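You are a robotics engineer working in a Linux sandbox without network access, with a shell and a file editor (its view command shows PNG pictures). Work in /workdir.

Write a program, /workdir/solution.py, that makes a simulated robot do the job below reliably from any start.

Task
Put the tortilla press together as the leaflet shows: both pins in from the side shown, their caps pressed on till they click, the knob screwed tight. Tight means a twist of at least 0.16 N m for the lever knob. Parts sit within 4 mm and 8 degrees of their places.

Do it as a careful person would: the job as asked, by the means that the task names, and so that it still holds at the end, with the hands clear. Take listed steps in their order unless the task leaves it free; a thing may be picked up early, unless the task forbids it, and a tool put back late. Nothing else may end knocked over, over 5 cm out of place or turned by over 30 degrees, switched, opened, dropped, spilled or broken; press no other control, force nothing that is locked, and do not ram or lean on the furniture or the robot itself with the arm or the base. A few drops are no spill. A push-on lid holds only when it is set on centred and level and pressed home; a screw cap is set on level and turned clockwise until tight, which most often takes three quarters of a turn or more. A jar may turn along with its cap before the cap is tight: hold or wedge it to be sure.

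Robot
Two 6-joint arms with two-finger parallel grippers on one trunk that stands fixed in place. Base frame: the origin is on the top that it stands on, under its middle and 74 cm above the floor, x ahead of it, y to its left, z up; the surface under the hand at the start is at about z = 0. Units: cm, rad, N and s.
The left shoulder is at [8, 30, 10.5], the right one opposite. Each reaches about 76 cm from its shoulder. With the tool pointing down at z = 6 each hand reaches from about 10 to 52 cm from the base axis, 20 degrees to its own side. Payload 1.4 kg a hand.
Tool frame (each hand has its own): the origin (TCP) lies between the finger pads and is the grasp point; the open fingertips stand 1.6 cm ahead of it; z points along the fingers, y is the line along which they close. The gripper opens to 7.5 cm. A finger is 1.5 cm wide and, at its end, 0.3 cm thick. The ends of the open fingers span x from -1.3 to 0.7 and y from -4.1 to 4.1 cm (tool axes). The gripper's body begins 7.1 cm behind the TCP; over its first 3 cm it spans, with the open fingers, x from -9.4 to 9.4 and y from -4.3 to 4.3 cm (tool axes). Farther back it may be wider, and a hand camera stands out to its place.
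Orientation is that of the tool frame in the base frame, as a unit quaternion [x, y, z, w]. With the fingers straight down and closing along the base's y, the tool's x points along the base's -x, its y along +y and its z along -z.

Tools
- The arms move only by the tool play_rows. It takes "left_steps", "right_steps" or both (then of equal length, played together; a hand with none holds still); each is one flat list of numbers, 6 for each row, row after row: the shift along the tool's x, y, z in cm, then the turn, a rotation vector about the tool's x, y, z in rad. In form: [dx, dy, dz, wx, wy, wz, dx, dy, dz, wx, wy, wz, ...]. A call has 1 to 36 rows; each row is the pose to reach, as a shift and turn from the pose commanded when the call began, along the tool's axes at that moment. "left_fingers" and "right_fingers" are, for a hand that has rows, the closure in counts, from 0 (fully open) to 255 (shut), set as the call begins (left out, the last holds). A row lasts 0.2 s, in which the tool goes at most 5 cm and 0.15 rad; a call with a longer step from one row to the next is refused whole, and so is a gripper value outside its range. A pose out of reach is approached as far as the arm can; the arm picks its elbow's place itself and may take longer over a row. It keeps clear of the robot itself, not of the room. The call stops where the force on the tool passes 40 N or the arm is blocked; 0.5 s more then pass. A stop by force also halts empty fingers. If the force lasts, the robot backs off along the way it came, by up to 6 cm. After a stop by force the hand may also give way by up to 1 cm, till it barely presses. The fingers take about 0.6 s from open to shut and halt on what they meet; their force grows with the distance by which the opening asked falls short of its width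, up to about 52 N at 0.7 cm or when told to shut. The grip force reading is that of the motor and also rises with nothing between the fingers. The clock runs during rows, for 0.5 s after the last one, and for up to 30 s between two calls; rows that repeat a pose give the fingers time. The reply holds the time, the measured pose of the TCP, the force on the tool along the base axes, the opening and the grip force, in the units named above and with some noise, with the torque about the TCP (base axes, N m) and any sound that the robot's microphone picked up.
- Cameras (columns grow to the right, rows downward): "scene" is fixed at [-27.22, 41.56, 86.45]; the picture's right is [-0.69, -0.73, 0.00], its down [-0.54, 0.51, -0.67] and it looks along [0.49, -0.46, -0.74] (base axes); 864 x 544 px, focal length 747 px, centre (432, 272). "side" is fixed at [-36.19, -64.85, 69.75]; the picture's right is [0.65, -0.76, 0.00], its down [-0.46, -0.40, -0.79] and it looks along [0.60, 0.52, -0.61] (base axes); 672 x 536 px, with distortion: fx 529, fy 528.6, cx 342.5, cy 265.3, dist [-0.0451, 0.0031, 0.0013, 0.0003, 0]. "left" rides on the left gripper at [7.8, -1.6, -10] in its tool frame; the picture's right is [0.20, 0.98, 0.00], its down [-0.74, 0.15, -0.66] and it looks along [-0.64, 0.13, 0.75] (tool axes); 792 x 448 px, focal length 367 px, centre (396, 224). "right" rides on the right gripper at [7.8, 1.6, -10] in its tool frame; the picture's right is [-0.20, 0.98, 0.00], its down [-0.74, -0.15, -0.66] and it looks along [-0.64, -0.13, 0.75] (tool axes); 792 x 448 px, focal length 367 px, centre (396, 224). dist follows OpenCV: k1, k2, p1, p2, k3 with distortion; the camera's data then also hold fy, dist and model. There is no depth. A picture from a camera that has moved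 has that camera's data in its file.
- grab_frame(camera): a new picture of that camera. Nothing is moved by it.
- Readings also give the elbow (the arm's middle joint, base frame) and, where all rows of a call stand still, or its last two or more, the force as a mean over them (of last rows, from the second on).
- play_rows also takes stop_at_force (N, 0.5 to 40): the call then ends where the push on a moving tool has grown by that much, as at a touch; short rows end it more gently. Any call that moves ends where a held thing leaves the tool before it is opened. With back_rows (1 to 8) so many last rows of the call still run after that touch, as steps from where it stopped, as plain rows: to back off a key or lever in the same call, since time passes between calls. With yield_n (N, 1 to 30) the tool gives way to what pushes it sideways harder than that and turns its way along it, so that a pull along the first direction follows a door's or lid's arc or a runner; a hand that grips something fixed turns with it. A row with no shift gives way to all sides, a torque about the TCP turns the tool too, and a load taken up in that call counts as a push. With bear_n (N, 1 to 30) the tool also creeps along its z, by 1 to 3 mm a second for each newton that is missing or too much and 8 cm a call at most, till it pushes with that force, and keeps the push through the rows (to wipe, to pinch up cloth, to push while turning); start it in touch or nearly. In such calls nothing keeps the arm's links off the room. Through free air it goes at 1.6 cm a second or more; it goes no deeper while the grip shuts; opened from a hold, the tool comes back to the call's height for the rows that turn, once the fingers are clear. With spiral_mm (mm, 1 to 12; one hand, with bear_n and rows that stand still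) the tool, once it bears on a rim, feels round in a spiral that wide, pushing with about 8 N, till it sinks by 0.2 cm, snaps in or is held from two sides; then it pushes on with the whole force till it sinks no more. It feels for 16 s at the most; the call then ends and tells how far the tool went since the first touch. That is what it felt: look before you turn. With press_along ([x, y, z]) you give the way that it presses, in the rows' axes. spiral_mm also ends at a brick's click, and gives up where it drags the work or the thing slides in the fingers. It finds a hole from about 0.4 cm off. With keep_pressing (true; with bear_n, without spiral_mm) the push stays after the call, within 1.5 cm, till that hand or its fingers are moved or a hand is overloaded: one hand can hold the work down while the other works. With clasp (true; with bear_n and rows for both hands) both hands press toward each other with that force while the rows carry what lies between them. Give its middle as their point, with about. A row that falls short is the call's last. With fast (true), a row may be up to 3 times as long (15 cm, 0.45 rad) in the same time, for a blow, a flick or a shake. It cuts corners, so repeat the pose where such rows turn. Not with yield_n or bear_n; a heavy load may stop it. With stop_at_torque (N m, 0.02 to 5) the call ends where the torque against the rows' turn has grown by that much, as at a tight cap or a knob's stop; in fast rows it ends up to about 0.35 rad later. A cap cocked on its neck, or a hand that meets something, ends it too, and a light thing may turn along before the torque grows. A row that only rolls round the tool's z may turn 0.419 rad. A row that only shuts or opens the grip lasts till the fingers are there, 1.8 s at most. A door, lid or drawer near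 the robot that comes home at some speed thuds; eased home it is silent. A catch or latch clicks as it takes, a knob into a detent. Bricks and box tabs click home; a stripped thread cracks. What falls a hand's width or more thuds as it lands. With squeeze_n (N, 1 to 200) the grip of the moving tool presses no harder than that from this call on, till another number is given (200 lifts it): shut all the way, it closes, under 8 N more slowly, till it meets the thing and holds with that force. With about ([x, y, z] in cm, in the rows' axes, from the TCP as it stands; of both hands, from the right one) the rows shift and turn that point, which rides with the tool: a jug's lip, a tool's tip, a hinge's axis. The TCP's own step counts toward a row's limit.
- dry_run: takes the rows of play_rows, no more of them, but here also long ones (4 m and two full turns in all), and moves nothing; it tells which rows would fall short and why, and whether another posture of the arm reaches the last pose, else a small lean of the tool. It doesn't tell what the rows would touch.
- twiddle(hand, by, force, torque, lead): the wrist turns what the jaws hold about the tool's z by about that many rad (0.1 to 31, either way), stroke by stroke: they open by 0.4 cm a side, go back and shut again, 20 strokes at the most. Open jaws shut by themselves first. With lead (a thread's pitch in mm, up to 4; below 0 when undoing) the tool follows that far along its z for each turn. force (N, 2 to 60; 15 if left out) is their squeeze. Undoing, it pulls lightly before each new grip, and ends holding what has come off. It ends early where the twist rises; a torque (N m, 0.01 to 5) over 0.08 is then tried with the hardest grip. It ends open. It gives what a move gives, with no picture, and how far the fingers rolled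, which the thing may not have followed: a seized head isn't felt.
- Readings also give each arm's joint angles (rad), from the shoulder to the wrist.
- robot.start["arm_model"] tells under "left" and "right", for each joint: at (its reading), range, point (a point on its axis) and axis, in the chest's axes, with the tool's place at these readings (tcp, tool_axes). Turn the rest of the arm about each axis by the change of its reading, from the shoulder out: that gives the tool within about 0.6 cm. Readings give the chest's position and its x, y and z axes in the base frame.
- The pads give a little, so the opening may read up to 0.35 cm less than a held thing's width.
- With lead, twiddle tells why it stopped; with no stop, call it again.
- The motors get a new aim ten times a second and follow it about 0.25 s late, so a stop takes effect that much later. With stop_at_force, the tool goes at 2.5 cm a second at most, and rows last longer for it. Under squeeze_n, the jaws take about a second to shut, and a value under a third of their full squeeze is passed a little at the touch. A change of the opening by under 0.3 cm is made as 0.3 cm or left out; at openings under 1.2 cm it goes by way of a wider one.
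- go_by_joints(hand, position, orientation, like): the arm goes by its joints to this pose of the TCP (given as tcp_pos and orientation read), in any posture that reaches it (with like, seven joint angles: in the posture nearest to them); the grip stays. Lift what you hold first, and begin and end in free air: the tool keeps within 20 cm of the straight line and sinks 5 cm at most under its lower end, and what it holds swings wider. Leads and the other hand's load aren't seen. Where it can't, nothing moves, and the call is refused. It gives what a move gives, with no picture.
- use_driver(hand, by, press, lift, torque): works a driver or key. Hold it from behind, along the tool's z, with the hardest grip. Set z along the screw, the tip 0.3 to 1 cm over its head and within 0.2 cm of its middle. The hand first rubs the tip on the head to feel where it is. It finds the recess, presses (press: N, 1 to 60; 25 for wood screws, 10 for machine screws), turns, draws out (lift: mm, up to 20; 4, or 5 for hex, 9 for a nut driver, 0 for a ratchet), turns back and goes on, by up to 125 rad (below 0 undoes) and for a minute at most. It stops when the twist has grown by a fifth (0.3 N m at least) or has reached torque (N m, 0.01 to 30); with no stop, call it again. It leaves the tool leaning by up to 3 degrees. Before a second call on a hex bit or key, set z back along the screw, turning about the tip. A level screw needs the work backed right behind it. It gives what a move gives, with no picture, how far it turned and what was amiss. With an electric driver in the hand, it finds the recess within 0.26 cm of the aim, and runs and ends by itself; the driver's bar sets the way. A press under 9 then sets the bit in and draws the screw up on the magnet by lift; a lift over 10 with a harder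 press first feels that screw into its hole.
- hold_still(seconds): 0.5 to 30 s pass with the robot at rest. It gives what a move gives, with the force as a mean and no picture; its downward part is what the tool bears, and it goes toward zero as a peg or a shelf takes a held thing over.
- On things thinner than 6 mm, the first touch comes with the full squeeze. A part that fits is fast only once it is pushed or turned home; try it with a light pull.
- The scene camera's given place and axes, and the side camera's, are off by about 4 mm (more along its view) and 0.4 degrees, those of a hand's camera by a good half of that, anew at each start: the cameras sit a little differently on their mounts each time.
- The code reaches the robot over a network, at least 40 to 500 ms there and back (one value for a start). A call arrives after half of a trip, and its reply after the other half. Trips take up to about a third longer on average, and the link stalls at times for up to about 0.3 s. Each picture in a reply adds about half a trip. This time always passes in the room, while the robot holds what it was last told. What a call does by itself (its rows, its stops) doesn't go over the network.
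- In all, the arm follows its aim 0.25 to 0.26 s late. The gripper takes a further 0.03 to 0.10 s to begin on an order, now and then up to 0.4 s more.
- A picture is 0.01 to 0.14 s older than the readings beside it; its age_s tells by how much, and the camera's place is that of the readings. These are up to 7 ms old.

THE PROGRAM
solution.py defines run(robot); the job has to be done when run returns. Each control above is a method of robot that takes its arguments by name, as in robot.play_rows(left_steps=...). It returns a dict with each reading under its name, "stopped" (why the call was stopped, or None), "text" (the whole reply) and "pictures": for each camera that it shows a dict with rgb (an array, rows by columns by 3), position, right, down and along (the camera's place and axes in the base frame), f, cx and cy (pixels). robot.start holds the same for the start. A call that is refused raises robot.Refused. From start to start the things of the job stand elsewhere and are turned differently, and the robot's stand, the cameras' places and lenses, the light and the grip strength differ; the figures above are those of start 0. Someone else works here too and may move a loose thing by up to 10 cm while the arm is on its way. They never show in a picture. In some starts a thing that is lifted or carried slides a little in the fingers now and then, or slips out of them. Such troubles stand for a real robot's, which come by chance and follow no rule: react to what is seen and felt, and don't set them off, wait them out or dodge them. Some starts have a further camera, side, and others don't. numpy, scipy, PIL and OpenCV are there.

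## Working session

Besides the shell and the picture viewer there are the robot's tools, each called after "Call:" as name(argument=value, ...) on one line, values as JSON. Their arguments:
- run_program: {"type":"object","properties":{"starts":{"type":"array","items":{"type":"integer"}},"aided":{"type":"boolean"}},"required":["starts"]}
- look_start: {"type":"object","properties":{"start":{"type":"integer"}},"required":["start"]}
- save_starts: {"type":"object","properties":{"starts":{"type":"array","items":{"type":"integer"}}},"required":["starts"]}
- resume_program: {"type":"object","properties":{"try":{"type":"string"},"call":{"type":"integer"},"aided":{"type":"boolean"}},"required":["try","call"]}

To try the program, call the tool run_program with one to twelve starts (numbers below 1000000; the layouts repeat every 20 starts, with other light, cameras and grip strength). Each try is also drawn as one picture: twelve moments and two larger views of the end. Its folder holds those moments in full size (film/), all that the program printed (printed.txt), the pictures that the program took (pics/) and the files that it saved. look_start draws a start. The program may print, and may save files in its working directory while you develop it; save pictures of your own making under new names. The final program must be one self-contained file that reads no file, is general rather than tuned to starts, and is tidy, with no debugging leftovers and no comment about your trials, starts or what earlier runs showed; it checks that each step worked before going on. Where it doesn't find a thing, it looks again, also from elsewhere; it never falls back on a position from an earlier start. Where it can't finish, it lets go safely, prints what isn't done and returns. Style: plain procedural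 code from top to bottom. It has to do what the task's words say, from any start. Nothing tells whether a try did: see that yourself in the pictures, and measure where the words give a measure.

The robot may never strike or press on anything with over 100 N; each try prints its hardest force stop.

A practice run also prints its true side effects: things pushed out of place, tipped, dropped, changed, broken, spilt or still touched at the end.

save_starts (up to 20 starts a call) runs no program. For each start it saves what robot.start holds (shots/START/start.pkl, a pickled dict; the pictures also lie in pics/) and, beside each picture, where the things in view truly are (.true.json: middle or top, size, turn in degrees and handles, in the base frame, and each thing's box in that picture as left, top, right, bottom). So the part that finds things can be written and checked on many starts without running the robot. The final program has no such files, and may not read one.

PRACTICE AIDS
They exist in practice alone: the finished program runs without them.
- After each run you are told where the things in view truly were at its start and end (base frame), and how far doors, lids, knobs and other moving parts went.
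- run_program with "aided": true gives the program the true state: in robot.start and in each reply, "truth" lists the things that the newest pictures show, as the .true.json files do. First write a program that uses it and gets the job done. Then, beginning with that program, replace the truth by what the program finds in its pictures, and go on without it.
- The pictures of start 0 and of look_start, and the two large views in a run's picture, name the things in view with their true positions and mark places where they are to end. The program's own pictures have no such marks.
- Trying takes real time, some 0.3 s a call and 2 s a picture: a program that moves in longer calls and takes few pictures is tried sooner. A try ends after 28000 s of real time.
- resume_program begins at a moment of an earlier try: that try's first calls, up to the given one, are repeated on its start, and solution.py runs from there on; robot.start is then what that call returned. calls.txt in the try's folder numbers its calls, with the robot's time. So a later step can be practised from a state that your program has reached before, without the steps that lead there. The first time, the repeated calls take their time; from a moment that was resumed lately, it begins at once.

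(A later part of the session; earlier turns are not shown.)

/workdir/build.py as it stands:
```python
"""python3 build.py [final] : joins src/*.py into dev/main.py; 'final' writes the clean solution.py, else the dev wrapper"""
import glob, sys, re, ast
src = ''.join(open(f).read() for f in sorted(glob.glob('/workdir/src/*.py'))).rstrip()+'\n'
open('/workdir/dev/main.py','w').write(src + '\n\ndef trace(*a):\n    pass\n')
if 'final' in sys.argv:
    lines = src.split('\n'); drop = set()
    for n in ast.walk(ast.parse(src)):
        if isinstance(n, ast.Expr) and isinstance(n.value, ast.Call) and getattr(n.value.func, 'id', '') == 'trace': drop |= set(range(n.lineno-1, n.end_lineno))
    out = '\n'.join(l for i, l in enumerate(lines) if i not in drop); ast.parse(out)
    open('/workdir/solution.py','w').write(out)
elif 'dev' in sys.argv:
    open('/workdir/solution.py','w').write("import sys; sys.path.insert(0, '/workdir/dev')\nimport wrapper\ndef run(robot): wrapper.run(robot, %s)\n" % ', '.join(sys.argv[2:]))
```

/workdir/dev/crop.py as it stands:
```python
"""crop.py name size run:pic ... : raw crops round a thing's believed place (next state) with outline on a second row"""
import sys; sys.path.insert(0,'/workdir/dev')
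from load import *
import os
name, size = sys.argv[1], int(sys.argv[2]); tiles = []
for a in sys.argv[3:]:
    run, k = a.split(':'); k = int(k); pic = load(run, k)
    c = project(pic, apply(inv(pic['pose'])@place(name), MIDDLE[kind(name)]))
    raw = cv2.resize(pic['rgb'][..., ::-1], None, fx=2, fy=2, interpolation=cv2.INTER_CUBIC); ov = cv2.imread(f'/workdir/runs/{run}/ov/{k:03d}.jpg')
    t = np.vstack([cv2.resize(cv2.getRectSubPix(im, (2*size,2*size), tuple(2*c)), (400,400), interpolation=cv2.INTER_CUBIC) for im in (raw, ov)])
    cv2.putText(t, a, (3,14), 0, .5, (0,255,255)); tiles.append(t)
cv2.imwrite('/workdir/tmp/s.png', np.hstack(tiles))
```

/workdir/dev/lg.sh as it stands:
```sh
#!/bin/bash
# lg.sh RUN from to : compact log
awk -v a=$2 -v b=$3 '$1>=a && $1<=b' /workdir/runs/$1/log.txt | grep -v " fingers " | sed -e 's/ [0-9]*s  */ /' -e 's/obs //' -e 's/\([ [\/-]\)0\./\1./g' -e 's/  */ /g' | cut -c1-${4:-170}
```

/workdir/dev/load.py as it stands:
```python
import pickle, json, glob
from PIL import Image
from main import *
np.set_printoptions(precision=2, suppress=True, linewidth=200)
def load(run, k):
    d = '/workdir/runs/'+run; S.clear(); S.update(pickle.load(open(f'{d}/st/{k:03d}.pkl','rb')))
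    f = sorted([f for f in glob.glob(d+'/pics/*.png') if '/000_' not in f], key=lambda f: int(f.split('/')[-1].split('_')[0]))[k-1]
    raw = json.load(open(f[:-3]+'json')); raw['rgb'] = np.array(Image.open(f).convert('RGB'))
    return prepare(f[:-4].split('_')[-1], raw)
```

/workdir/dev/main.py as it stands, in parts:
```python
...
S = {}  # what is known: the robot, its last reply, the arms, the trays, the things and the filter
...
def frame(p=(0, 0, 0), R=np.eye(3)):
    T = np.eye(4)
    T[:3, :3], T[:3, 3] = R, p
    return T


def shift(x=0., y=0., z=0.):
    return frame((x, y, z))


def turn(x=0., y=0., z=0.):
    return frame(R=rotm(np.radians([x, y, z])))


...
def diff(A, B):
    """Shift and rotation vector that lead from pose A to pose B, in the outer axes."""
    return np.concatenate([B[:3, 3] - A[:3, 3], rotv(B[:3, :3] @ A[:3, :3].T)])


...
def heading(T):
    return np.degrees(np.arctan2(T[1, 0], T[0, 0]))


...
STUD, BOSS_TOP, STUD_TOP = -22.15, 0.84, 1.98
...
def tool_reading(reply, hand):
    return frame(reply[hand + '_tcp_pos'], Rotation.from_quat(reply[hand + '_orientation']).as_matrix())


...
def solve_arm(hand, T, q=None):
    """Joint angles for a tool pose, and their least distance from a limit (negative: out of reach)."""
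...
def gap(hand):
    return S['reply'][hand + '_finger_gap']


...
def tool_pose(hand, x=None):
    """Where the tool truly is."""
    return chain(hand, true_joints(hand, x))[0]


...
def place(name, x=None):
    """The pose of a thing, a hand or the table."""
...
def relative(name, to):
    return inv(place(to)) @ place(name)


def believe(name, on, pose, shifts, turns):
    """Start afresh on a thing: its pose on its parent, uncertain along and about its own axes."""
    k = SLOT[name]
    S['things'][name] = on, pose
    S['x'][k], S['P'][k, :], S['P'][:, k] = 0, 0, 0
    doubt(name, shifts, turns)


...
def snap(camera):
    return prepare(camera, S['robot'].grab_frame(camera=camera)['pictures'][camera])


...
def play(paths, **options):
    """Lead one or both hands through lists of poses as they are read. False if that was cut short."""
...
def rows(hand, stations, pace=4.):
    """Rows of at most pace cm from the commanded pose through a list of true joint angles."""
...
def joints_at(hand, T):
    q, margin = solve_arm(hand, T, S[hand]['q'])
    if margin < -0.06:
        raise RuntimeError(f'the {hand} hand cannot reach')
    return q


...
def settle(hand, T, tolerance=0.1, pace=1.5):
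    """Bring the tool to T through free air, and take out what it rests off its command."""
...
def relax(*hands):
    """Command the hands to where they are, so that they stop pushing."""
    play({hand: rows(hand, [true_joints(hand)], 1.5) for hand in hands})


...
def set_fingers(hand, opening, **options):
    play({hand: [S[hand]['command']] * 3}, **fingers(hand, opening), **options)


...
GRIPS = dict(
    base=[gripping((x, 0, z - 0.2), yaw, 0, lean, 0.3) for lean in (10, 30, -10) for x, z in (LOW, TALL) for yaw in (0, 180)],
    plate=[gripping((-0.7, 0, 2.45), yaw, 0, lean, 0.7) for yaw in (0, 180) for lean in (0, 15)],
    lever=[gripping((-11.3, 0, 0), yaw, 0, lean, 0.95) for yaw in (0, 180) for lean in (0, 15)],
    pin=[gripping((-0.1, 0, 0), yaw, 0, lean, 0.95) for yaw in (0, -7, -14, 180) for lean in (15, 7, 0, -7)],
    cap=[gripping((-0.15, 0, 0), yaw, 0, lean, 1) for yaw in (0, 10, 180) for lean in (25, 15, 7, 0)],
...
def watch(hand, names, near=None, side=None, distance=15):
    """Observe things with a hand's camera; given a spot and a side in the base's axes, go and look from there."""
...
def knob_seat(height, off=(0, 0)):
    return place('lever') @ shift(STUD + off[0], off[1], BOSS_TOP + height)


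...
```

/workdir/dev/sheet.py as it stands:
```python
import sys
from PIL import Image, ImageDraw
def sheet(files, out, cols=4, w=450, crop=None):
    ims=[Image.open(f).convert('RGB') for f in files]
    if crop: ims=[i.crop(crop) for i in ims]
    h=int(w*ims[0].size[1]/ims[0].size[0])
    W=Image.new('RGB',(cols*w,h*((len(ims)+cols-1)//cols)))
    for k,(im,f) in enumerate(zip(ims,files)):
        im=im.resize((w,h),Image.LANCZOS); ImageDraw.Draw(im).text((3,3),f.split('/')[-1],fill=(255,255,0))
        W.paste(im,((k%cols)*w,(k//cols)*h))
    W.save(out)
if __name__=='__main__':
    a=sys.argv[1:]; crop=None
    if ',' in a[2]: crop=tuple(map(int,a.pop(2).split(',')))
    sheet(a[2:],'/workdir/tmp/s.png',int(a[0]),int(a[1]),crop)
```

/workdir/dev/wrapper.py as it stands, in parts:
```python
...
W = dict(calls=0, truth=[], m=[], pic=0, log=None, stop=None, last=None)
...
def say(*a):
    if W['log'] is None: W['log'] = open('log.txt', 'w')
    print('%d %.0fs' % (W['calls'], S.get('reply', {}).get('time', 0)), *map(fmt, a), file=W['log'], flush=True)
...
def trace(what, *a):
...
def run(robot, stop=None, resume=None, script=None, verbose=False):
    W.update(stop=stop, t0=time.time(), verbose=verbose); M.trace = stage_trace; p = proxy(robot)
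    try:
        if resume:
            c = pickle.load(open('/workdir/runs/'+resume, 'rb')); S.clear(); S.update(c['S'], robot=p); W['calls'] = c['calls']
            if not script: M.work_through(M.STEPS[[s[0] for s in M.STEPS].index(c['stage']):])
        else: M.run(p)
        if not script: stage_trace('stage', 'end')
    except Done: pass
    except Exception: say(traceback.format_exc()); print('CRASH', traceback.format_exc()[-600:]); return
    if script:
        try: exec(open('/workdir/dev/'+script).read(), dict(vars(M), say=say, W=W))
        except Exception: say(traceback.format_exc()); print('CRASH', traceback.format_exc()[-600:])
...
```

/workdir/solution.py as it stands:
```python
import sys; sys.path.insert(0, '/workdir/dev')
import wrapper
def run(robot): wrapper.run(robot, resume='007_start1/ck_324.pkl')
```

```bash
cd /workdir; dev/lg.sh 008_start1 325 375 260
```

```text
325 STAGE fit the knob wall 1 cpu 1
329 p1 r knob .61/.59 sur 1 d .17 2.3 r 18 err[.48 -.18 .06]
331 p2 r knob .63/.64 sur 2 d .08 .3 r 16 err[.49 -.12 .06]
335 grasp right knob [.06 .01 .06] [.13 .01 -8.55] gap 3.39 60.20
337 p3 r knob .57/.57 sur 2 d .13 2.0 r 14 err[.62 -.19 -.03]
340 p4 r knob .45/.55 LOOSE sur 1 d .35 2.2 r 14 err[1.04 .44 -.26]
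340 p4 r base .59/.60 sur 1 d .21 .3 r 24 err[.91 .18 -.03] yaw .2
340 p4 r lever .53/.54 sur 5 d .22 .9 r 20 err[1.03 .11 -.12] yaw -.5
342 p5 r knob .57/.57 sur 0 d .02 .2 r 14 err[1.07 .39 -.29]
342 p5 r base .58/.60 sur 4 d .19 .2 r 23 err[.91 .19 -.02] yaw .4
342 p5 r lever .54/.54 sur 2 d .07 .3 r 20 err[1.04 .11 -.15] yaw -.5
344 p6 l base .61/.61 sur 3 d .27 .5 r 25 err[.91 .10 -.03] yaw .3
344 p6 l lever .69/.71 sur 8 d .09 .4 r 24 err[1.06 .06 -.05] yaw -.6
344 p6 l knob .04/.29 UNSEEN sur 0 d .02 .1 r 26 err[.81 .13 -.32]
346 p7 l base .57/.57 sur 1 d .15 .2 r 25 err[.93 .13 -.04] yaw .2
346 p7 l lever .67/.68 sur 4 d .04 .3 r 23 err[1.06 .08 -.04] yaw -.6
346 p7 l knob .65/.66 sur 13 d .33 .6 r 27 err[.86 .03 -.04]
348 p8 l base .58/.58 sur 1 d .13 .2 r 31 err[.93 .14 -.04] yaw .1
348 p8 l lever .66/.67 sur 1 d .02 .1 r 29 err[1.05 .09 -.04] yaw -.7
348 p8 l knob .59/.68 LOOSE sur 1 d .30 .3 r 27 err[1.03 -.20 -.03]
348 knob [.06 -.40 2.03]
357 knob [.10 .14 1.07]
358 p9 r knob .50/.54 sur 9 d .25 .2 r 14 err[1.12 .24 -.07]
358 p9 r base .58/.59 sur 3 d .17 .2 r 23 err[.93 .13 -.04] yaw .1
358 p9 r lever .53/.54 sur 2 d .10 .2 r 19 err[1.05 .08 -.05] yaw -.7
358 truth [([14.9, 4.0, 10.5], 45.0)]
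359 STAGE twiddle wall 115 cpu 11
360 play ['twiddle'] {'hand': 'right', 'by': 3.5, 'torque': .25, 'lead': 2} ['fingers rolled: 2.67', 'strokes: 5']
360 knob [.40 .42 -.45] 7.46 [1.17 .26 1.62 1.32 1.55 2.05] [-.05, .01, .02] [.1, .5, -.3]
361 truth [([14.7, 4.8, 10.1], -103.0)]
362 play ['twiddle'] {'hand': 'right', 'by': 3.5, 'torque': .25, 'lead': 2} ['fingers rolled: .052', 'strokes: 3']
362 knob [.65 .08 -1.34] 7.48 [1.16 .25 1.66 1.29 1.54 2.05] [.0, .01, .04] [-1.5, .2, -.4]
363 truth [([14.7, 4.9, 10.1], -99.0)]
364 play ['twiddle'] {'hand': 'right', 'by': 3.5, 'torque': .25, 'lead': 2} ['fingers rolled: .0', 'strokes: 0', 'stopped: the jaws are shut, and hold nothing']
364 knob [1.18 -.58 -1.48] .00 [1.15 .25 1.66 1.30 1.57 2.05] [.0, -.05, .0] [.3, -.5, .2]
365 truth [([14.7, 5.2, 10.1], -103.0)]
366 TROUBLE the knob slipped out of the right hand
374 p13 l base .52/.53 sur 1 d .18 .2 r 27 err[.93 .14 -.04] yaw .1
375 TROUBLE the knob cannot be gripped where it lies
```

View /workdir/runs/008_start1/film.png

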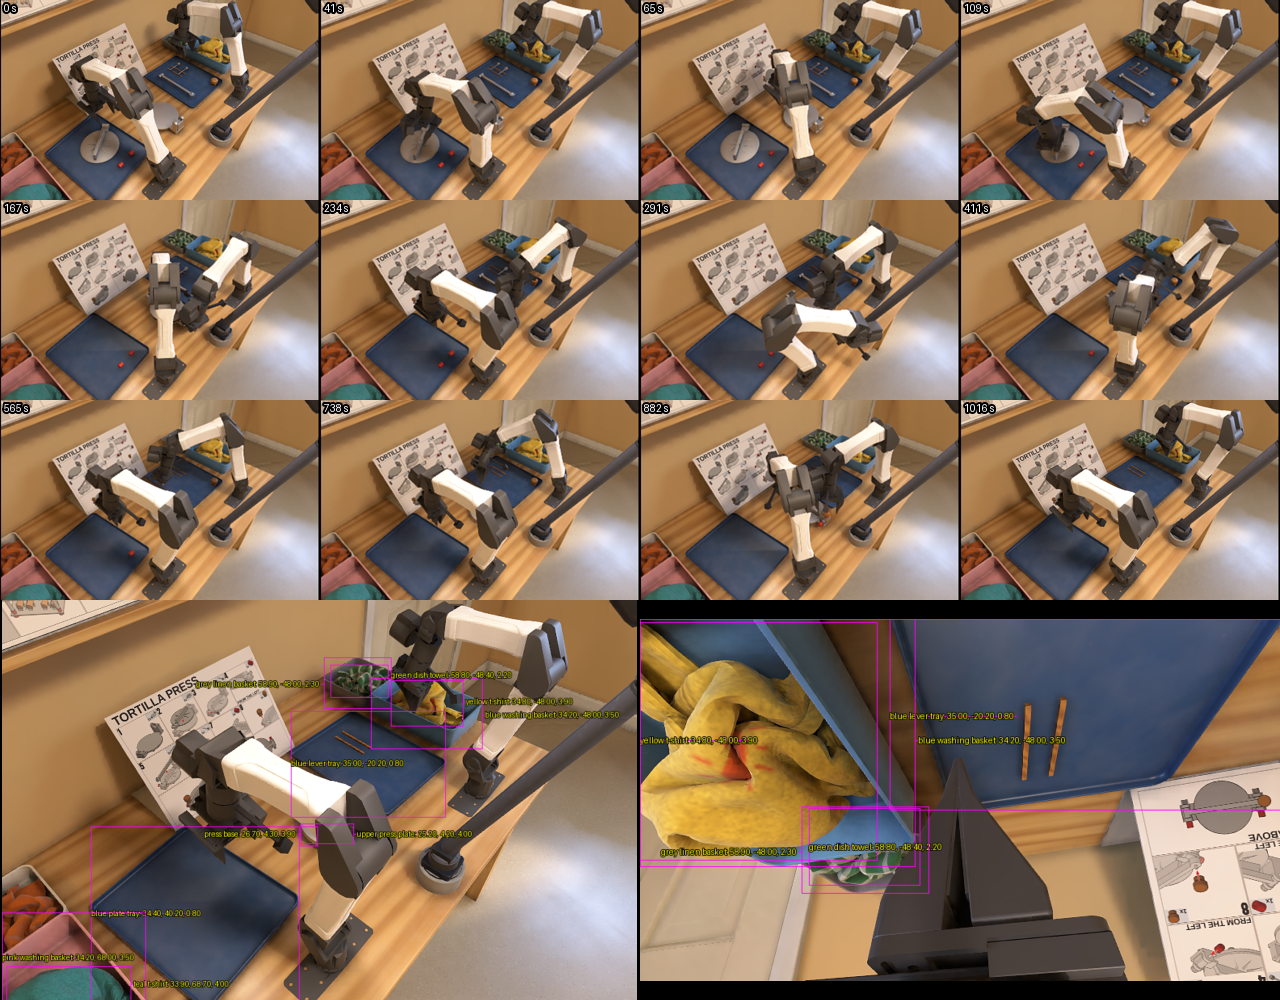

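```bash
cd /workdir; sed -n 349,368p runs/008_start1/calls.txt | cut -c1-150; ls runs/008_start1/pics | grep png | tr '\n' ' '; python3 dev/sheet.py 2 700 runs/008_start1/ov/008.jpg runs/008_start1/ov/009.jpg $(ls runs/008_start1/pics/*.png | grep -v /000_ | sed -n '10p;11p')
```

```text
349 783.1 s play_rows
350 786.7 s play_rows
351 788.3 s play_rows
352 789.9 s play_rows
353 792.6 s play_rows
354 795.4 s play_rows
355 800.3 s play_rows
356 805.1 s play_rows
357 808.1 s play_rows
358 808.3 s grab_frame
359 810.7 s hold_still
360 882.0 s twiddle
361 882.2 s grab_frame
362 952.0 s twiddle
363 952.3 s grab_frame
364 959.2 s twiddle
365 959.5 s grab_frame
366 960.6 s play_rows
367 961.6 s play_rows
368 963.2 s play_rows
379_right.png 381_right.png 387_right.png 390_right.png 392_right.png 394_left.png 396_left.png 399_left.png 409_right.png 413_right.png 416_right.png 418_right.png 427_left.png 431_left.png 436_left.png 
```

View /workdir/tmp/s.png

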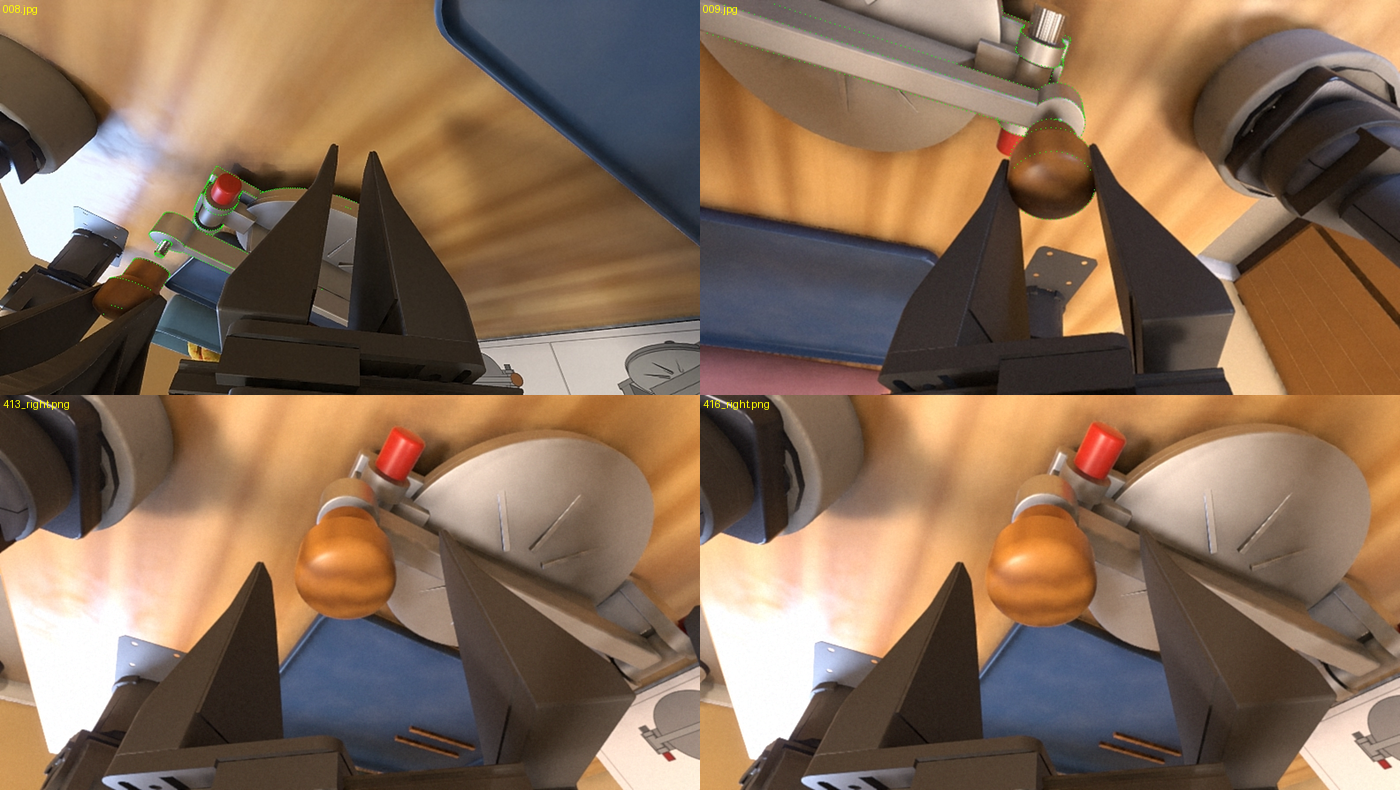

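```bash
cd /workdir; sed -i "s/            if not script: M.work_through/            if stop or not script: M.work_through/" dev/wrapper.py
cat > dev/k1.py <<'E'
h='right'
def rep(tag, pic=True):
    r=S['reply']
    if pic: snap('scene' if pic=='scene' else h)
    T=tool_pose(h)
    say(tag, 'tool', (inv(knob_seat(0))@T)[:3,3], 'yaw %.0f'%heading(T), 'lag', np.degrees(diff(tool_reading(r,h),S[h]['command'])[5]), 'tq', np.array(r['right_torque']), 'F', np.array(r['right_contact_force']), 'gap', gap(h), r['right_finger_force'], *([(t['centre'], t['yaw']) for t in W['truth'] if t['name'] in ('lever knob',)] if pic else []))
G=relative('knob',h)
believe('knob','lever',shift(STUD,0,BOSS_TOP+0.8),0.1,1)
def aim(z,a): return knob_seat(z)@turn(z=a)@GRIPS['knob'][0]
a0=heading(inv(knob_seat(0))@tool_pose(h)@inv(GRIPS['knob'][0])); say('a0',a0); rep('start')
z=0.6
set_fingers(h,0,squeeze_n=15)
stopped=False
for stroke in range(9):
    for a in np.arange(a0-45,-35,-45):
        cur=heading(inv(knob_seat(0))@tool_pose(h)@inv(GRIPS['knob'][0]))
        z=(inv(knob_seat(0))@tool_pose(h))[2,3]-3.05-0.15
        ok=play({h: rows(h,[solve_arm(h,aim(z,b))[0] for b in np.linspace(cur,a,13)[1:]])}, stop_at_torque=0.2)
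        rep('s%d'%stroke, not ok or a<10 or stroke==0)
        if not ok: stopped=True; break
    if stopped: break
    relax(h); set_fingers(h,5.2)
    a0=150
    cur=heading(inv(knob_seat(0))@tool_pose(h)@inv(GRIPS['knob'][0]))
    z=[t['centre'][2] for t in W['truth'] if t['name']=='lever knob'][0]-9.4
    play({h: rows(h,[solve_arm(h,aim(z,b))[0] for b in np.linspace(cur,a0,9)[1:]])})
    watch(h,['base','lever'])
    settle(h,aim(z,a0),0.2)
    set_fingers(h,0,squeeze_n=15); rep('regrip')
trace('stage','tighten')
relax(h); rep('relaxed'); set_fingers(h,0,squeeze_n=200); rep('hard')
T=tool_pose(h)
for k in range(1,16):
    play({h: rows(h,[joints_at(h,T@turn(z=2*k))])}); rep('t%d'%k, k%3==0)
    if 'crack' in S['reply']['text'] or abs(S['reply']['right_torque'][2])>1.0: break
relax(h); rep('relaxed'); set_fingers(h,5.2); rep('open')
E
python3 build.py dev "resume='007_start1/ck_324.pkl'" "stop='twiddle'" "script='k1.py'"
```

```text
(no output)
```

Call:
resume_program(try="007_start1", call=324, aided=true)

```text
start 1: the program ran to its end; ended at 1106 s after 183 calls; force stops 0; side effects: tp cap1 is still touched; picture: runs/009_start1/film.png
truly, at the start (base frame, cm): press base middle [26.8, 8.5, 3.9], turned 87.0 degrees; upper press plate middle [37.1, 36.6, 2.0], turned 36.0 degrees; press lever middle [34.9, -13.2, 1.9], turned -93.0 degrees; hinge pin middle [39.3, -24.9, 1.3], turned -104.0 degrees; hinge pin middle [45.3, -25.2, 1.3], turned -104.0 degrees; lever knob middle [20.3, -28.1, 2.3], turned -108.0 degrees; pin cap middle [22.6, 38.0, 1.3], turned 178.0 degrees; pin cap middle [23.2, 31.6, 1.3], turned 178.0 degrees; blue lever tray middle [35.0, -20.2, 0.8], turned -93.0 degrees; blue plate tray middle [34.4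, 40.2, 0.8], turned -85.0 degrees; yellow t-shirt middle [34.8, -48.0, 3.9], its own corners (two of the hem, then the upper outer ends) [[34.1, -52.9, 0.6], [35.8, -48.4, 0.5], [42.9, -42.7, 0.5], [24.2, -49.7, 0.5]], the middle of its top edge [33.8, -43.8, 1.1], 18% lying open; blue washing basket middle [34.2, -48.0, 3.5], turned -90.0 degrees; green dish towel middle [58.8, -48.4, 2.2], its own corners [[67.5, -41.9, 0.5], [50.7, -39.2, 0.5], [50.3, -53.8, 0.5], [67.5, -56.2, 0.5]], 25% lying open; grey linen basket middle [58.9, -48.0, 2.3], turned -90.0 degrees; press leaflet middle [63.8, 10.0, 13.3], turned -90.0 degrees; pink washing basket middle [34.2, 68.0, 3.5], turned -90.0 degrees
truly, at the end (base frame, cm): press base middle [26.7, 4.3, 3.9], turned -87.0 degrees; upper press plate middle [25.2, 4.2, 4.0], turned -87.0 degrees; press lever middle [25.5, 4.9, 7.1], turned -90.0 degrees; hinge pin middle [16.4, 3.7, 3.3], turned -177.0 degrees; lever knob middle [14.7, 4.9, 9.6], turned -114.0 degrees; pin cap middle [16.2, 7.4, 3.3], turned 4.0 degrees; press leaflet middle [63.8, 10.0, 13.3], turned -90.0 degrees; blue lever tray middle [35.0, -20.2, 0.8], turned -93.0 degrees; blue plate tray middle [34.4, 40.2, 0.8], turned -85.0 degrees
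```

```bash
cd /workdir; dev/lg.sh 009_start1 357 999 220 | grep -v ' p[0-9]* [rl] '
```

```text
357 truth [([14.8, 4.0, 10.5], 45.0)]
358 STAGE twiddle wall 93 cpu 11
358 a0 120.20
359 start tool [.10 .50 4.41] yaw -57 lag -.13 tq [.03 .04 -.03] F [-.40 -.40 .90] gap 3.39 60.50 ([14.8, 4.0, 10.5], 45.0)
362 s0 tool [.10 .04 4.41] yaw -101 lag -.30 tq [.05 .03 .05] F [-2.90 -8.20 -2.20] gap 3.44 18.90 ([14.8, 3.7, 10.5], 1.0)
364 s0 tool [.06 -.04 4.41] yaw -146 lag -.39 tq [.03 .01 .10] F [-.10 1.20 .40] gap 3.44 18.50 ([14.9, 3.6, 10.5], -44.0)
366 s0 tool [-.13 .15 4.08] yaw 169 lag -.61 tq [.00 -.02 .09] F [.10 3.10 1.00] gap 3.44 18.90 ([14.8, 3.7, 10.1], -89.0)
374 regrip tool [.12 .23 3.74] yaw -28 lag .14 tq [.01 -.01 -.02] F [-.40 -.80 -1.10] gap 3.45 14.80 ([14.8, 3.8, 10.1], -88.0)
375 s1 tool [-.08 .01 3.85] yaw -72 lag -.76 tq [.01 .06 .12] F [.00 -.70 .70] gap 3.45 14.70
376 s1 tool [-.14 -.01 3.85] yaw -117 lag -.79 tq [.04 .12 .13] F [-1.70 -4.80 .40] gap 3.45 14.40
377 s1 tool [-.17 .10 3.84] yaw -162 lag -.56 tq [.00 .03 .09] F [1.20 1.20 .00] gap 3.45 14.60
379 s1 tool [-.19 .09 3.89] yaw 152 lag -.35 tq [.00 -.06 .00] F [-1.20 .30 .50] gap 3.45 13.90 ([14.8, 3.7, 10.1], 92.0)
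387 regrip tool [.08 .22 3.79] yaw -28 lag .04 tq [.04 .01 .01] F [.60 -1.20 -.80] gap 3.45 14.20 ([14.8, 3.9, 10.1], 91.0)
388 s2 tool [-.05 .05 3.87] yaw -72 lag -.50 tq [-.02 -.03 .04] F [-1.10 -1.60 .30] gap 3.45 14.70
389 s2 tool [-.09 .14 3.86] yaw -118 lag -.55 tq [.01 .06 .08] F [.60 1.20 1.50] gap 3.45 14.60
390 s2 tool [-.13 .24 3.92] yaw -163 lag -.60 tq [.00 .03 .13] F [1.70 4.50 2.40] gap 3.45 15.10
392 s2 tool [-.14 .20 3.92] yaw 153 lag -.73 tq [-.04 -.01 .10] F [.80 3.00 1.50] gap 3.45 15.00 ([14.7, 4.0, 10.0], -88.0)
400 regrip tool [.05 .25 3.59] yaw -29 lag -.04 tq [-.02 -.01 -.01] F [.30 -1.20 .30] gap 3.46 14.40 ([14.8, 4.3, 10.0], -89.0)
401 s3 tool [-.02 -.04 3.69] yaw -73 lag -.81 tq [-.02 .07 .08] F [-.80 -2.40 .50] gap 3.46 14.40
402 s3 tool [-.04 .00 3.68] yaw -118 lag -.71 tq [.07 .07 .09] F [.80 -.40 .70] gap 3.46 13.90
403 s3 tool [-.02 .10 3.71] yaw -164 lag -.51 tq [.01 -.08 .07] F [1.30 2.40 3.20] gap 3.46 14.00
405 s3 tool [-.19 .10 3.74] yaw 151 lag -.39 tq [-.02 .01 .08] F [.70 1.30 1.50] gap 3.46 14.70 ([14.7, 4.2, 10.0], 92.0)
413 regrip tool [.08 .30 3.57] yaw -29 lag .04 tq [.01 .02 -.05] F [-.30 .30 1.10] gap 3.45 15.70 ([14.7, 4.5, 9.9], 91.0)
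414 s4 tool [-.03 -.05 3.66] yaw -73 lag -.75 tq [-.08 -.05 .08] F [.50 5.80 2.80] gap 3.45 16.40
415 s4 tool [-.12 .04 3.67] yaw -118 lag -.87 tq [-.07 .14 .11] F [2.40 6.90 4.20] gap 3.45 16.20
416 s4 tool [-.01 .02 3.68] yaw -163 lag -.82 tq [-.06 .00 .06] F [.10 4.10 2.90] gap 3.45 15.70
418 s4 tool [-.12 .02 3.70] yaw 151 lag -.57 tq [-.13 .03 .12] F [2.50 6.30 2.90] gap 3.45 15.80 ([14.7, 4.3, 9.9], -88.0)
426 regrip tool [.10 .23 3.55] yaw -29 lag .03 tq [-.01 -.03 -.02] F [-.40 -1.90 -.50] gap 3.46 14.60 ([14.7, 4.5, 9.9], -89.0)
427 s5 tool [-.00 -.09 3.62] yaw -73 lag -.78 tq [-.06 .15 .09] F [-.10 -2.20 .20] gap 3.46 14.20
428 s5 tool [-.05 -.02 3.60] yaw -119 lag -.59 tq [.02 .01 .03] F [-1.00 -2.90 .20] gap 3.46 14.60
429 s5 tool [-.05 .07 3.65] yaw -164 lag -.72 tq [-.02 -.09 .03] F [-2.40 -2.80 -.10] gap 3.46 14.20
431 s5 tool [-.15 .07 3.68] yaw 151 lag -.58 tq [-.12 .05 .06] F [.80 2.80 1.80] gap 3.46 14.70 ([14.7, 4.4, 9.8], 92.0)
439 regrip tool [.15 .29 3.56] yaw -29 lag .00 tq [.04 .01 .02] F [.20 .20 -.30] gap 3.46 15.60 ([14.7, 4.6, 9.8], 92.0)
440 s6 tool [-.02 -.04 3.64] yaw -73 lag -.95 tq [.04 .04 .10] F [-.60 -5.90 -.80] gap 3.46 16.20
441 s6 tool [-.05 .02 3.69] yaw -119 lag -.75 tq [.01 .06 .10] F [.80 -.20 .10] gap 3.46 16.20
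442 s6 tool [-.07 .10 3.69] yaw -164 lag -.63 tq [-.02 .03 .07] F [.50 2.70 2.20] gap 3.46 16.70
444 s6 tool [-.10 .09 3.74] yaw 151 lag -.84 tq [-.09 .00 .04] F [1.90 5.50 2.40] gap 3.46 15.90 ([14.7, 4.5, 9.8], -87.0)
452 regrip tool [.08 .28 3.47] yaw -30 lag .12 tq [.03 .01 .01] F [-.60 -.70 -.70] gap 3.46 16.70 ([14.7, 4.7, 9.8], -87.0)
453 s7 tool [-.02 -.08 3.55] yaw -74 lag -.69 tq [-.08 -.05 .13] F [-.30 -1.70 -.10] gap 3.46 16.40
454 s7 tool [-.07 .02 3.54] yaw -119 lag -.70 tq [-.02 .10 .03] F [.50 .50 .20] gap 3.46 16.40
455 s7 tool [-.08 .08 3.58] yaw -164 lag -.62 tq [.00 -.05 .05] F [-.50 1.20 1.20] gap 3.46 16.40
457 s7 tool [-.12 .08 3.61] yaw 151 lag -.58 tq [-.10 -.01 .08] F [-.20 3.00 3.30] gap 3.46 16.80 ([14.7, 4.6, 9.7], 94.0)
465 regrip tool [.07 .35 3.38] yaw -30 lag .03 tq [.04 .02 .00] F [-.30 .00 -.90] gap 3.46 16.70 ([14.7, 4.8, 9.7], 94.0)
466 s8 tool [-.02 -.01 3.46] yaw -73 lag -1.01 tq [-.03 .06 .06] F [.00 -3.00 -.50] gap 3.46 16.40
467 s8 tool [-.00 .06 3.47] yaw -119 lag -.64 tq [-.04 .01 .10] F [1.90 5.40 2.50] gap 3.46 15.90
468 s8 tool [.02 .07 3.49] yaw -164 lag -.79 tq [-.05 .00 .09] F [.70 3.40 2.10] gap 3.46 16.30
470 s8 tool [-.08 .02 3.50] yaw 151 lag -.64 tq [-.05 .02 .11] F [-.30 .10 1.80] gap 3.46 16.10 ([14.7, 4.6, 9.6], -86.0)
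478 regrip tool [.10 .23 3.22] yaw -30 lag -.01 tq [-.01 -.03 .02] F [-.60 -1.50 -.50] gap 3.46 16.60 ([14.7, 4.7, 9.6], -86.0)
479 STAGE tighten wall 525 cpu 21
481 relaxed tool [.09 .23 3.23] yaw -30 lag -.00 tq [.02 -.04 -.01] F [-.60 -1.00 .20] gap 3.46 16.50 ([14.7, 4.7, 9.6], -86.0)
483 hard tool [.04 .26 3.25] yaw -29 lag -.11 tq [.00 .00 -.02] F [.80 -.40 -.40] gap 3.40 58.80 ([14.7, 4.7, 9.6], -86.0)
484 t1 tool [-.09 .13 3.30] yaw -31 lag -.29 tq [.03 .10 .09] F [-.60 -6.70 -.50] gap 3.40 58.90
485 t2 tool [-.02 .17 3.30] yaw -33 lag -.87 tq [.06 .00 .06] F [-.60 -2.20 1.20] gap 3.40 59.40
487 t3 tool [.08 .41 3.27] yaw -35 lag -.73 tq [.06 .13 .07] F [1.30 -2.60 -.50] gap 3.40 59.20 ([14.7, 4.9, 9.6], -91.0)
488 t4 tool [.02 .08 3.30] yaw -37 lag -.55 tq [.07 .02 .08] F [-.40 -4.00 -.10] gap 3.40 59.00
489 t5 tool [-.09 .11 3.31] yaw -39 lag -.73 tq [.01 .16 .12] F [.80 -4.10 .20] gap 3.40 59.50
491 t6 tool [.14 .39 3.30] yaw -41 lag -.77 tq [-.02 -.02 .07] F [-1.50 -2.30 1.10] gap 3.40 59.20 ([14.7, 4.8, 9.6], -96.0)
492 t7 tool [.01 .13 3.33] yaw -43 lag -.60 tq [-.03 -.05 .09] F [-.10 3.00 .90] gap 3.40 58.90
493 t8 tool [-.00 .12 3.32] yaw -45 lag -.59 tq [.01 -.03 .06] F [.10 -2.50 -.90] gap 3.40 58.70
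495 t9 tool [.15 .39 3.31] yaw -47 lag -.63 tq [-.02 .00 .08] F [-.90 -3.10 .80] gap 3.40 59.60 ([14.7, 4.9, 9.6], -103.0)
496 t10 tool [.02 .17 3.35] yaw -49 lag -.48 tq [-.04 -.01 .03] F [.00 5.60 1.70] gap 3.40 59.10
497 t11 tool [-.02 .15 3.34] yaw -51 lag -.84 tq [-.01 .13 .08] F [.10 -1.00 -.30] gap 3.40 58.80
499 t12 tool [.16 .36 3.32] yaw -52 lag -1.19 tq [-.03 .11 .11] F [.40 -.30 -.10] gap 3.40 59.70 ([14.7, 4.8, 9.6], -108.0)
500 t13 tool [-.03 .14 3.34] yaw -55 lag -.89 tq [.00 .20 .04] F [1.00 -2.20 .00] gap 3.40 59.70
501 t14 tool [-.00 .10 3.33] yaw -57 lag -.98 tq [.04 -.11 .12] F [-2.40 -8.30 .60] gap 3.40 59.20
503 t15 tool [.17 .36 3.32] yaw -59 lag -.88 tq [.02 -.05 .09] F [-.50 -8.00 -.70] gap 3.40 59.40 ([14.7, 4.8, 9.6], -114.0)
505 relaxed tool [.19 .41 3.34] yaw -59 lag -.06 tq [.07 -.10 .01] F [-1.60 -6.00 .90] gap 3.40 59.30 ([14.7, 4.9, 9.6], -114.0)
507 open tool [.21 .46 3.35] yaw -58 lag -.07 tq [-.01 .03 .01] F [-.50 -2.30 -2.10] gap 5.21 .10 ([14.7, 4.9, 9.6], -114.0)
```

```bash
cd /workdir; cat > dev/k1.py <<'E'
h='right'
def rep(tag, pic=True):
    r=S['reply']
    if pic: snap('scene' if pic=='scene' else h)
    T=tool_pose(h)
    say(tag, 'tool', (inv(N)@T)[:3,3], 'yaw %.1f'%heading(T), 'lag', np.degrees(diff(tool_reading(r,h),S[h]['command'])[5]), 'tq', r['right_torque'][2], 'F', np.array(r['right_contact_force']), r['right_finger_force'], *([(t['centre'], t['yaw']) for t in W['truth'] if t['name'] in ('lever knob',)] if pic else []))
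believe('knob','lever',shift(STUD,0,BOSS_TOP+0.8),0.1,1)
N=place('base')@SEAT['lever']@shift(STUD,0,BOSS_TOP); N=frame((*N[:2,3],knob_seat(0)[2,3]),N[:3,:3])
def aim(z,a): return N@shift(z=z)@turn(z=a)@GRIPS['knob'][0]
def cur(): return heading(inv(N)@tool_pose(h)@inv(GRIPS['knob'][0]))
def hgt(): return (inv(N)@tool_pose(h))[2,3]-3.05
rep('start')
set_fingers(h,0,squeeze_n=15)
for stroke in range(16):
    z=hgt()-(0.5 if stroke==0 else 0.15)
    ok=play({h: rows(h,[solve_arm(h,aim(z,b))[0] for b in np.linspace(cur(),-30,25)[1:]])}, stop_at_torque=0.15)
    rep('s%d'%stroke, not ok or stroke>9 or stroke==0)
    if not ok: break
    z=max(0,0.75-0.0625*stroke)
    set_fingers(h,5.2)
    q=[solve_arm(h,aim(z,b))[0] for b in np.linspace(cur(),150,9)[1:]]
    play({h: rows(h,q+q[-1:])})
    set_fingers(h,0,squeeze_n=15)
trace('stage','tighten')
relax(h); rep('relaxed')
if cur()<30:
    set_fingers(h,5.2); q=[solve_arm(h,aim(0,b))[0] for b in np.linspace(cur(),100,9)[1:]]; play({h: rows(h,q+q[-1:])})
set_fingers(h,0,squeeze_n=200); rep('hard')
T=tool_pose(h)
for k in range(1,30):
    play({h: rows(h,[joints_at(h,T@turn(z=2*k))])}); rep('t%d'%k, k%3==0)
    if 'crack' in S['reply']['text'] or abs(S['reply']['right_torque'][2])>1.3: break
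relax(h); rep('relaxed'); set_fingers(h,5.2); rep('open')
E
```

```text
(no output)
```

Call:
resume_program(try="007_start1", call=324, aided=true)

```text
start 1: the program ran to its end; ended at 1202 s after 190 calls; force stops 0; side effects: tp cap1 is still touched; picture: runs/010_start1/film.png
truly, at the start (base frame, cm): press base middle [26.8, 8.5, 3.9], turned 87.0 degrees; upper press plate middle [37.1, 36.6, 2.0], turned 36.0 degrees; press lever middle [34.9, -13.2, 1.9], turned -93.0 degrees; hinge pin middle [39.3, -24.9, 1.3], turned -104.0 degrees; hinge pin middle [45.3, -25.2, 1.3], turned -104.0 degrees; lever knob middle [20.3, -28.1, 2.3], turned -108.0 degrees; pin cap middle [22.6, 38.0, 1.3], turned 178.0 degrees; pin cap middle [23.2, 31.6, 1.3], turned 178.0 degrees; blue lever tray middle [35.0, -20.2, 0.8], turned -93.0 degrees; blue plate tray middle [34.4, 40.2, 0.8], turned -85.0 degrees; yellow t-shirt middle [34.8, -48.0, 3.9], its own corners (two of the hem, then the upper outer ends) [[34.1, -52.9, 0.6], [35.8, -48.4, 0.5], [42.9, -42.7, 0.5], [24.2, -49.7, 0.5]], the middle of its top edge [33.8, -43.8, 1.1], 18% lying open; blue washing basket middle [34.2, -48.0, 3.5], turned -90.0 degrees; green dish towel middle [58.8, -48.4, 2.2], its own corners [[67.5, -41.9, 0.5], [50.7, -39.2, 0.5], [50.3, -53.8, 0.5], [67.5, -56.2, 0.5]], 25% lying open; grey linen basket middle [58.9, -48.0, 2.3], turned -90.0 degrees; press leaflet middle [63.8, 10.0, 13.3], turned -90.0 degrees; pink washing basket middle [34.2, 68.0, 3.5], turned -90.0 degrees
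truly, at the end (base frame, cm): press base middle [26.7, 4.3, 3.9], turned -87.0 degrees; upper press plate middle [25.2, 4.2, 4.0], turned -87.0 degrees; press lever middle [25.6, 4.1, 7.1], turned -87.0 degrees; hinge pin middle [16.4, 3.7, 3.3], turned -177.0 degrees; lever knob middle [13.3, 9.6, 1.8], turned 34.0 degrees; pin cap middle [16.2, 7.4, 3.3], turned 4.0 degrees; pin cap middle [36.7, 8.6, 6.5], turned -174.0 degrees; press leaflet middle [63.8, 10.0, 13.3], turned -90.0 degrees; blue lever tray middle [35.0, -20.2, 0.8], turned -93.0 degrees; blue plate tray middle [34.4, 40.2, 0.8], turned -85.0 degrees
```

```bash
cd /workdir; dev/lg.sh 010_start1 357 999 220 | grep -v ' p[0-9]* [rl] '
```

```text
360 knob [-.08 .09 .65]
361 truth [([14.6, 4.1, 10.5], 45.0)]
362 STAGE twiddle wall 132 cpu 12
363 start tool [-.10 .45 4.45] yaw -56.6 lag .21 tq -.01 F [.60 -.30 -.80] 59.80 ([14.6, 4.1, 10.5], 45.0)
367 s0 tool [-.11 -.01 4.40] yaw 153.5 lag -.72 tq .05 F [2.20 5.30 4.20] 18.40 ([15.0, 3.6, 10.5], -105.0)
373 s1 tool [-.02 .01 3.68] yaw 153.5 lag -.47 tq .03 F [.20 1.50 .40] 23.10
379 s2 tool [-.08 .03 3.61] yaw 153.4 lag -.36 tq .08 F [3.20 5.60 3.00] 10.40
385 s3 tool [-.06 .01 3.51] yaw 153.3 lag -.23 tq .07 F [-2.00 -3.50 -3.00] .70
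391 s4 tool [-.15 -.02 3.53] yaw 153.5 lag -.48 tq .06 F [.80 1.60 -.80] 25.70
397 s5 tool [.01 -.02 3.46] yaw 153.1 lag -.00 tq .05 F [.20 3.10 .50] 30.60
403 s6 tool [-.11 .03 3.48] yaw 153.6 lag -.59 tq .07 F [3.00 6.00 .90] 28.00
409 s7 tool [-.12 .00 3.35] yaw 153.4 lag -.36 tq .09 F [-1.40 -5.30 -1.60] 26.60
415 s8 tool [.03 -.05 3.41] yaw 153.3 lag -.23 tq .03 F [1.60 3.80 1.40] 34.10
421 s9 tool [-.09 .05 3.31] yaw 153.6 lag -.59 tq .07 F [3.50 6.50 2.00] 44.70
428 s10 tool [-.10 -.06 3.26] yaw 153.3 lag -.36 tq .08 F [2.20 5.30 2.50] 40.20 ([13.3, 9.6, 1.8], 34.0)
435 s11 tool [-.01 -.02 3.08] yaw 153.3 lag -.23 tq .05 F [1.50 4.80 1.30] 37.60 ([13.3, 9.6, 1.8], 34.0)
442 s12 tool [.08 -.03 3.16] yaw 153.3 lag -.00 tq .10 F [.00 -.70 -1.00] 24.20 ([13.3, 9.6, 1.8], 34.0)
449 s13 tool [-.01 .00 3.17] yaw 153.4 lag -.36 tq .07 F [.60 .70 -.40] 31.10 ([13.3, 9.6, 1.8], 34.0)
456 s14 tool [.07 -.04 3.16] yaw 153.2 lag -.25 tq .07 F [3.30 6.10 1.60] 46.20 ([13.3, 9.6, 1.8], 34.0)
463 s15 tool [.06 -.03 3.26] yaw 153.6 lag -.59 tq .07 F [2.50 3.80 2.00] 30.40 ([13.3, 9.6, 1.8], 34.0)
468 STAGE tighten wall 719 cpu 14
470 relaxed tool [.25 .13 3.23] yaw -27.2 lag .02 tq .01 F [-1.10 .50 -.40] 44.40 ([13.3, 9.6, 1.8], 34.0)
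472 hard tool [.25 .13 3.23] yaw -27.2 lag .02 tq -.04 F [.00 .40 -.10] 44.60 ([13.3, 9.6, 1.8], 34.0)
473 t1 tool [.30 .10 3.54] yaw -28.9 lag -.25 tq .04 F [-1.20 -2.40 -.20] 44.50
474 t2 tool [.24 .01 3.44] yaw -31.1 lag -.12 tq .06 F [-1.00 -1.90 -.80] 44.80
476 t3 tool [.39 .36 3.47] yaw -32.7 lag -.34 tq .01 F [-1.60 -.40 -.60] 45.00 ([13.3, 9.6, 1.8], 34.0)
477 t4 tool [.26 .03 3.44] yaw -34.9 lag -.31 tq .07 F [-.90 -4.00 -1.70] 44.60
478 t5 tool [.25 .00 3.49] yaw -36.6 lag -.64 tq .01 F [-.60 -2.20 -.50] 44.60
480 t6 tool [.42 .32 3.52] yaw -38.7 lag -.43 tq .06 F [.40 -.50 .20] 44.00 ([13.3, 9.6, 1.8], 34.0)
481 t7 tool [.25 -.03 3.55] yaw -40.7 lag -.51 tq .02 F [-.70 -4.90 -1.00] 44.60
482 t8 tool [.24 -.07 3.49] yaw -42.9 lag -.29 tq .06 F [-1.10 -.90 -1.40] 44.20
484 t9 tool [.37 .30 3.50] yaw -44.8 lag -.33 tq .05 F [-.10 -2.50 -1.40] 44.30 ([13.3, 9.6, 1.8], 34.0)
485 t10 tool [.08 .09 3.50] yaw -46.9 lag -.34 tq .07 F [-.60 -4.80 -3.20] 44.30
486 t11 tool [.22 .10 3.52] yaw -48.9 lag -.33 tq .04 F [-.90 -1.30 -.20] 44.10
488 t12 tool [.34 .22 3.49] yaw -50.9 lag -.44 tq .00 F [.00 -1.20 -.20] 44.60 ([13.3, 9.6, 1.8], 34.0)
489 t13 tool [.22 .06 3.55] yaw -53.1 lag -.07 tq .05 F [-1.00 -4.00 -1.40] 44.60
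490 t14 tool [.38 .07 3.50] yaw -54.7 lag -.53 tq .04 F [-.30 -1.40 -.40] 44.50
492 t15 tool [.50 .28 3.55] yaw -56.9 lag -.44 tq .02 F [.40 1.50 1.50] 44.70 ([13.3, 9.6, 1.8], 34.0)
493 t16 tool [.29 .07 3.58] yaw -59.0 lag -.23 tq .05 F [.40 1.80 1.40] 44.50
494 t17 tool [.33 -.03 3.59] yaw -60.8 lag -.38 tq .05 F [-2.20 -6.40 -2.80] 43.90
496 t18 tool [.41 .20 3.59] yaw -62.7 lag -.38 tq .04 F [-.70 -1.50 -.30] 44.70 ([13.3, 9.6, 1.8], 34.0)
497 t19 tool [.27 .09 3.49] yaw -65.0 lag -.22 tq .05 F [-1.30 -2.70 -1.00] 44.20
498 t20 tool [.25 .05 3.49] yaw -66.6 lag -.56 tq .02 F [-.10 -.40 1.00] 44.00
500 t21 tool [.48 .24 3.55] yaw -68.6 lag -.50 tq .09 F [-1.00 .20 -1.20] 44.70 ([13.3, 9.6, 1.8], 34.0)
501 t22 tool [.25 .07 3.60] yaw -70.9 lag -.34 tq .02 F [.00 1.10 .10] 44.50
502 t23 tool [.24 .02 3.59] yaw -73.0 lag -.20 tq .07 F [-.50 -3.00 -.70] 43.80
504 t24 tool [.49 .15 3.57] yaw -74.8 lag -.49 tq .06 F [-.70 1.30 .30] 44.70 ([13.3, 9.6, 1.8], 34.0)
505 t25 tool [.27 -.10 3.57] yaw -76.9 lag -.28 tq .05 F [-.30 -2.80 -.60] 44.50
506 t26 tool [.31 .07 3.56] yaw -79.1 lag -.08 tq .08 F [-1.40 -6.30 -3.50] 44.50
508 t27 tool [.51 .22 3.54] yaw -80.6 lag -.52 tq .04 F [.60 1.10 .60] 44.10 ([13.3, 9.6, 1.8], 34.0)
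509 t28 tool [.31 .05 3.56] yaw -82.9 lag -.34 tq .09 F [-1.10 -3.60 -.20] 44.10
510 t29 tool [.22 -.04 3.61] yaw -85.0 lag -.22 tq .05 F [.10 -1.70 -1.00] 44.40
512 relaxed tool [.47 .07 3.69] yaw -84.9 lag -.00 tq .00 F [-.10 1.90 .50] 44.30 ([13.3, 9.6, 1.8], 34.0)
514 open tool [.44 .08 3.88] yaw -85.0 lag -.00 tq -.03 F [.60 -.70 -.30] .00 ([13.3, 9.6, 1.8], 34.0)
```

```bash
cd /workdir; dev/lg.sh 010_start1 329 361 120 | grep -v ' base '; python3 dev/crop.py knob 130 010_start1:3 010_start1:4 010_start1:5 010_start1:7
```

```text
329 p1 r knob .61/.59 sur 1 d .17 2.0 r 18 err[.48 -.18 .06]
331 p2 r knob .64/.63 sur 1 d .04 .3 r 16 err[.48 -.14 .06]
335 grasp right knob [.10 .01 .09] [.20 .21 -7.96] gap 3.40 59.70
337 p3 r knob .57/.58 sur 2 d .16 2.6 r 14 err[.67 -.10 .03]
340 p4 r knob .45/.55 LOOSE sur 1 d .37 2.5 r 14 err[.99 .36 -.21]
340 p4 r lever .54/.53 sur 5 d .23 .9 r 20 err[1.02 .11 -.12] yaw -.5
342 p5 r knob .56/.56 sur 0 d .01 .1 r 14 err[1.11 .37 -.34]
342 p5 r lever .54/.54 sur 2 d .07 .2 r 20 err[1.03 .11 -.14] yaw -.5
344 p6 l lever .66/.69 sur 7 d .08 .4 r 24 err[1.06 .04 -.05] yaw -.6
344 p6 l knob .08/.21 UNSEEN sur 0 d .05 .0 r 26 err[.84 .08 -.28]
346 p7 l lever .67/.68 sur 4 d .05 .3 r 23 err[1.06 .06 -.04] yaw -.6
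346 p7 l knob .64/.66 sur 10 d .28 .5 r 27 err[.88 -.01 -.04]
350 p8 l lever .63/.64 sur 1 d .08 .2 r 30 err[1.10 .02 -.03] yaw -.7
350 p8 l knob .27/.56 LOOSE sur 10 d .87 3.8 r 23 err[1.35 -.53 -.45]
350 knob [.50 -.78 1.71]
360 knob [-.08 .09 .65]
361 p9 r knob .19/.56 LOOSE sur 4 d .91 3.2 r 14 err[1.12 .35 -.23]
361 p9 r lever .52/.53 sur 5 d .16 .2 r 18 err[1.10 -.00 -.05] yaw -.7
361 truth [([14.6, 4.1, 10.5], 45.0)]
```

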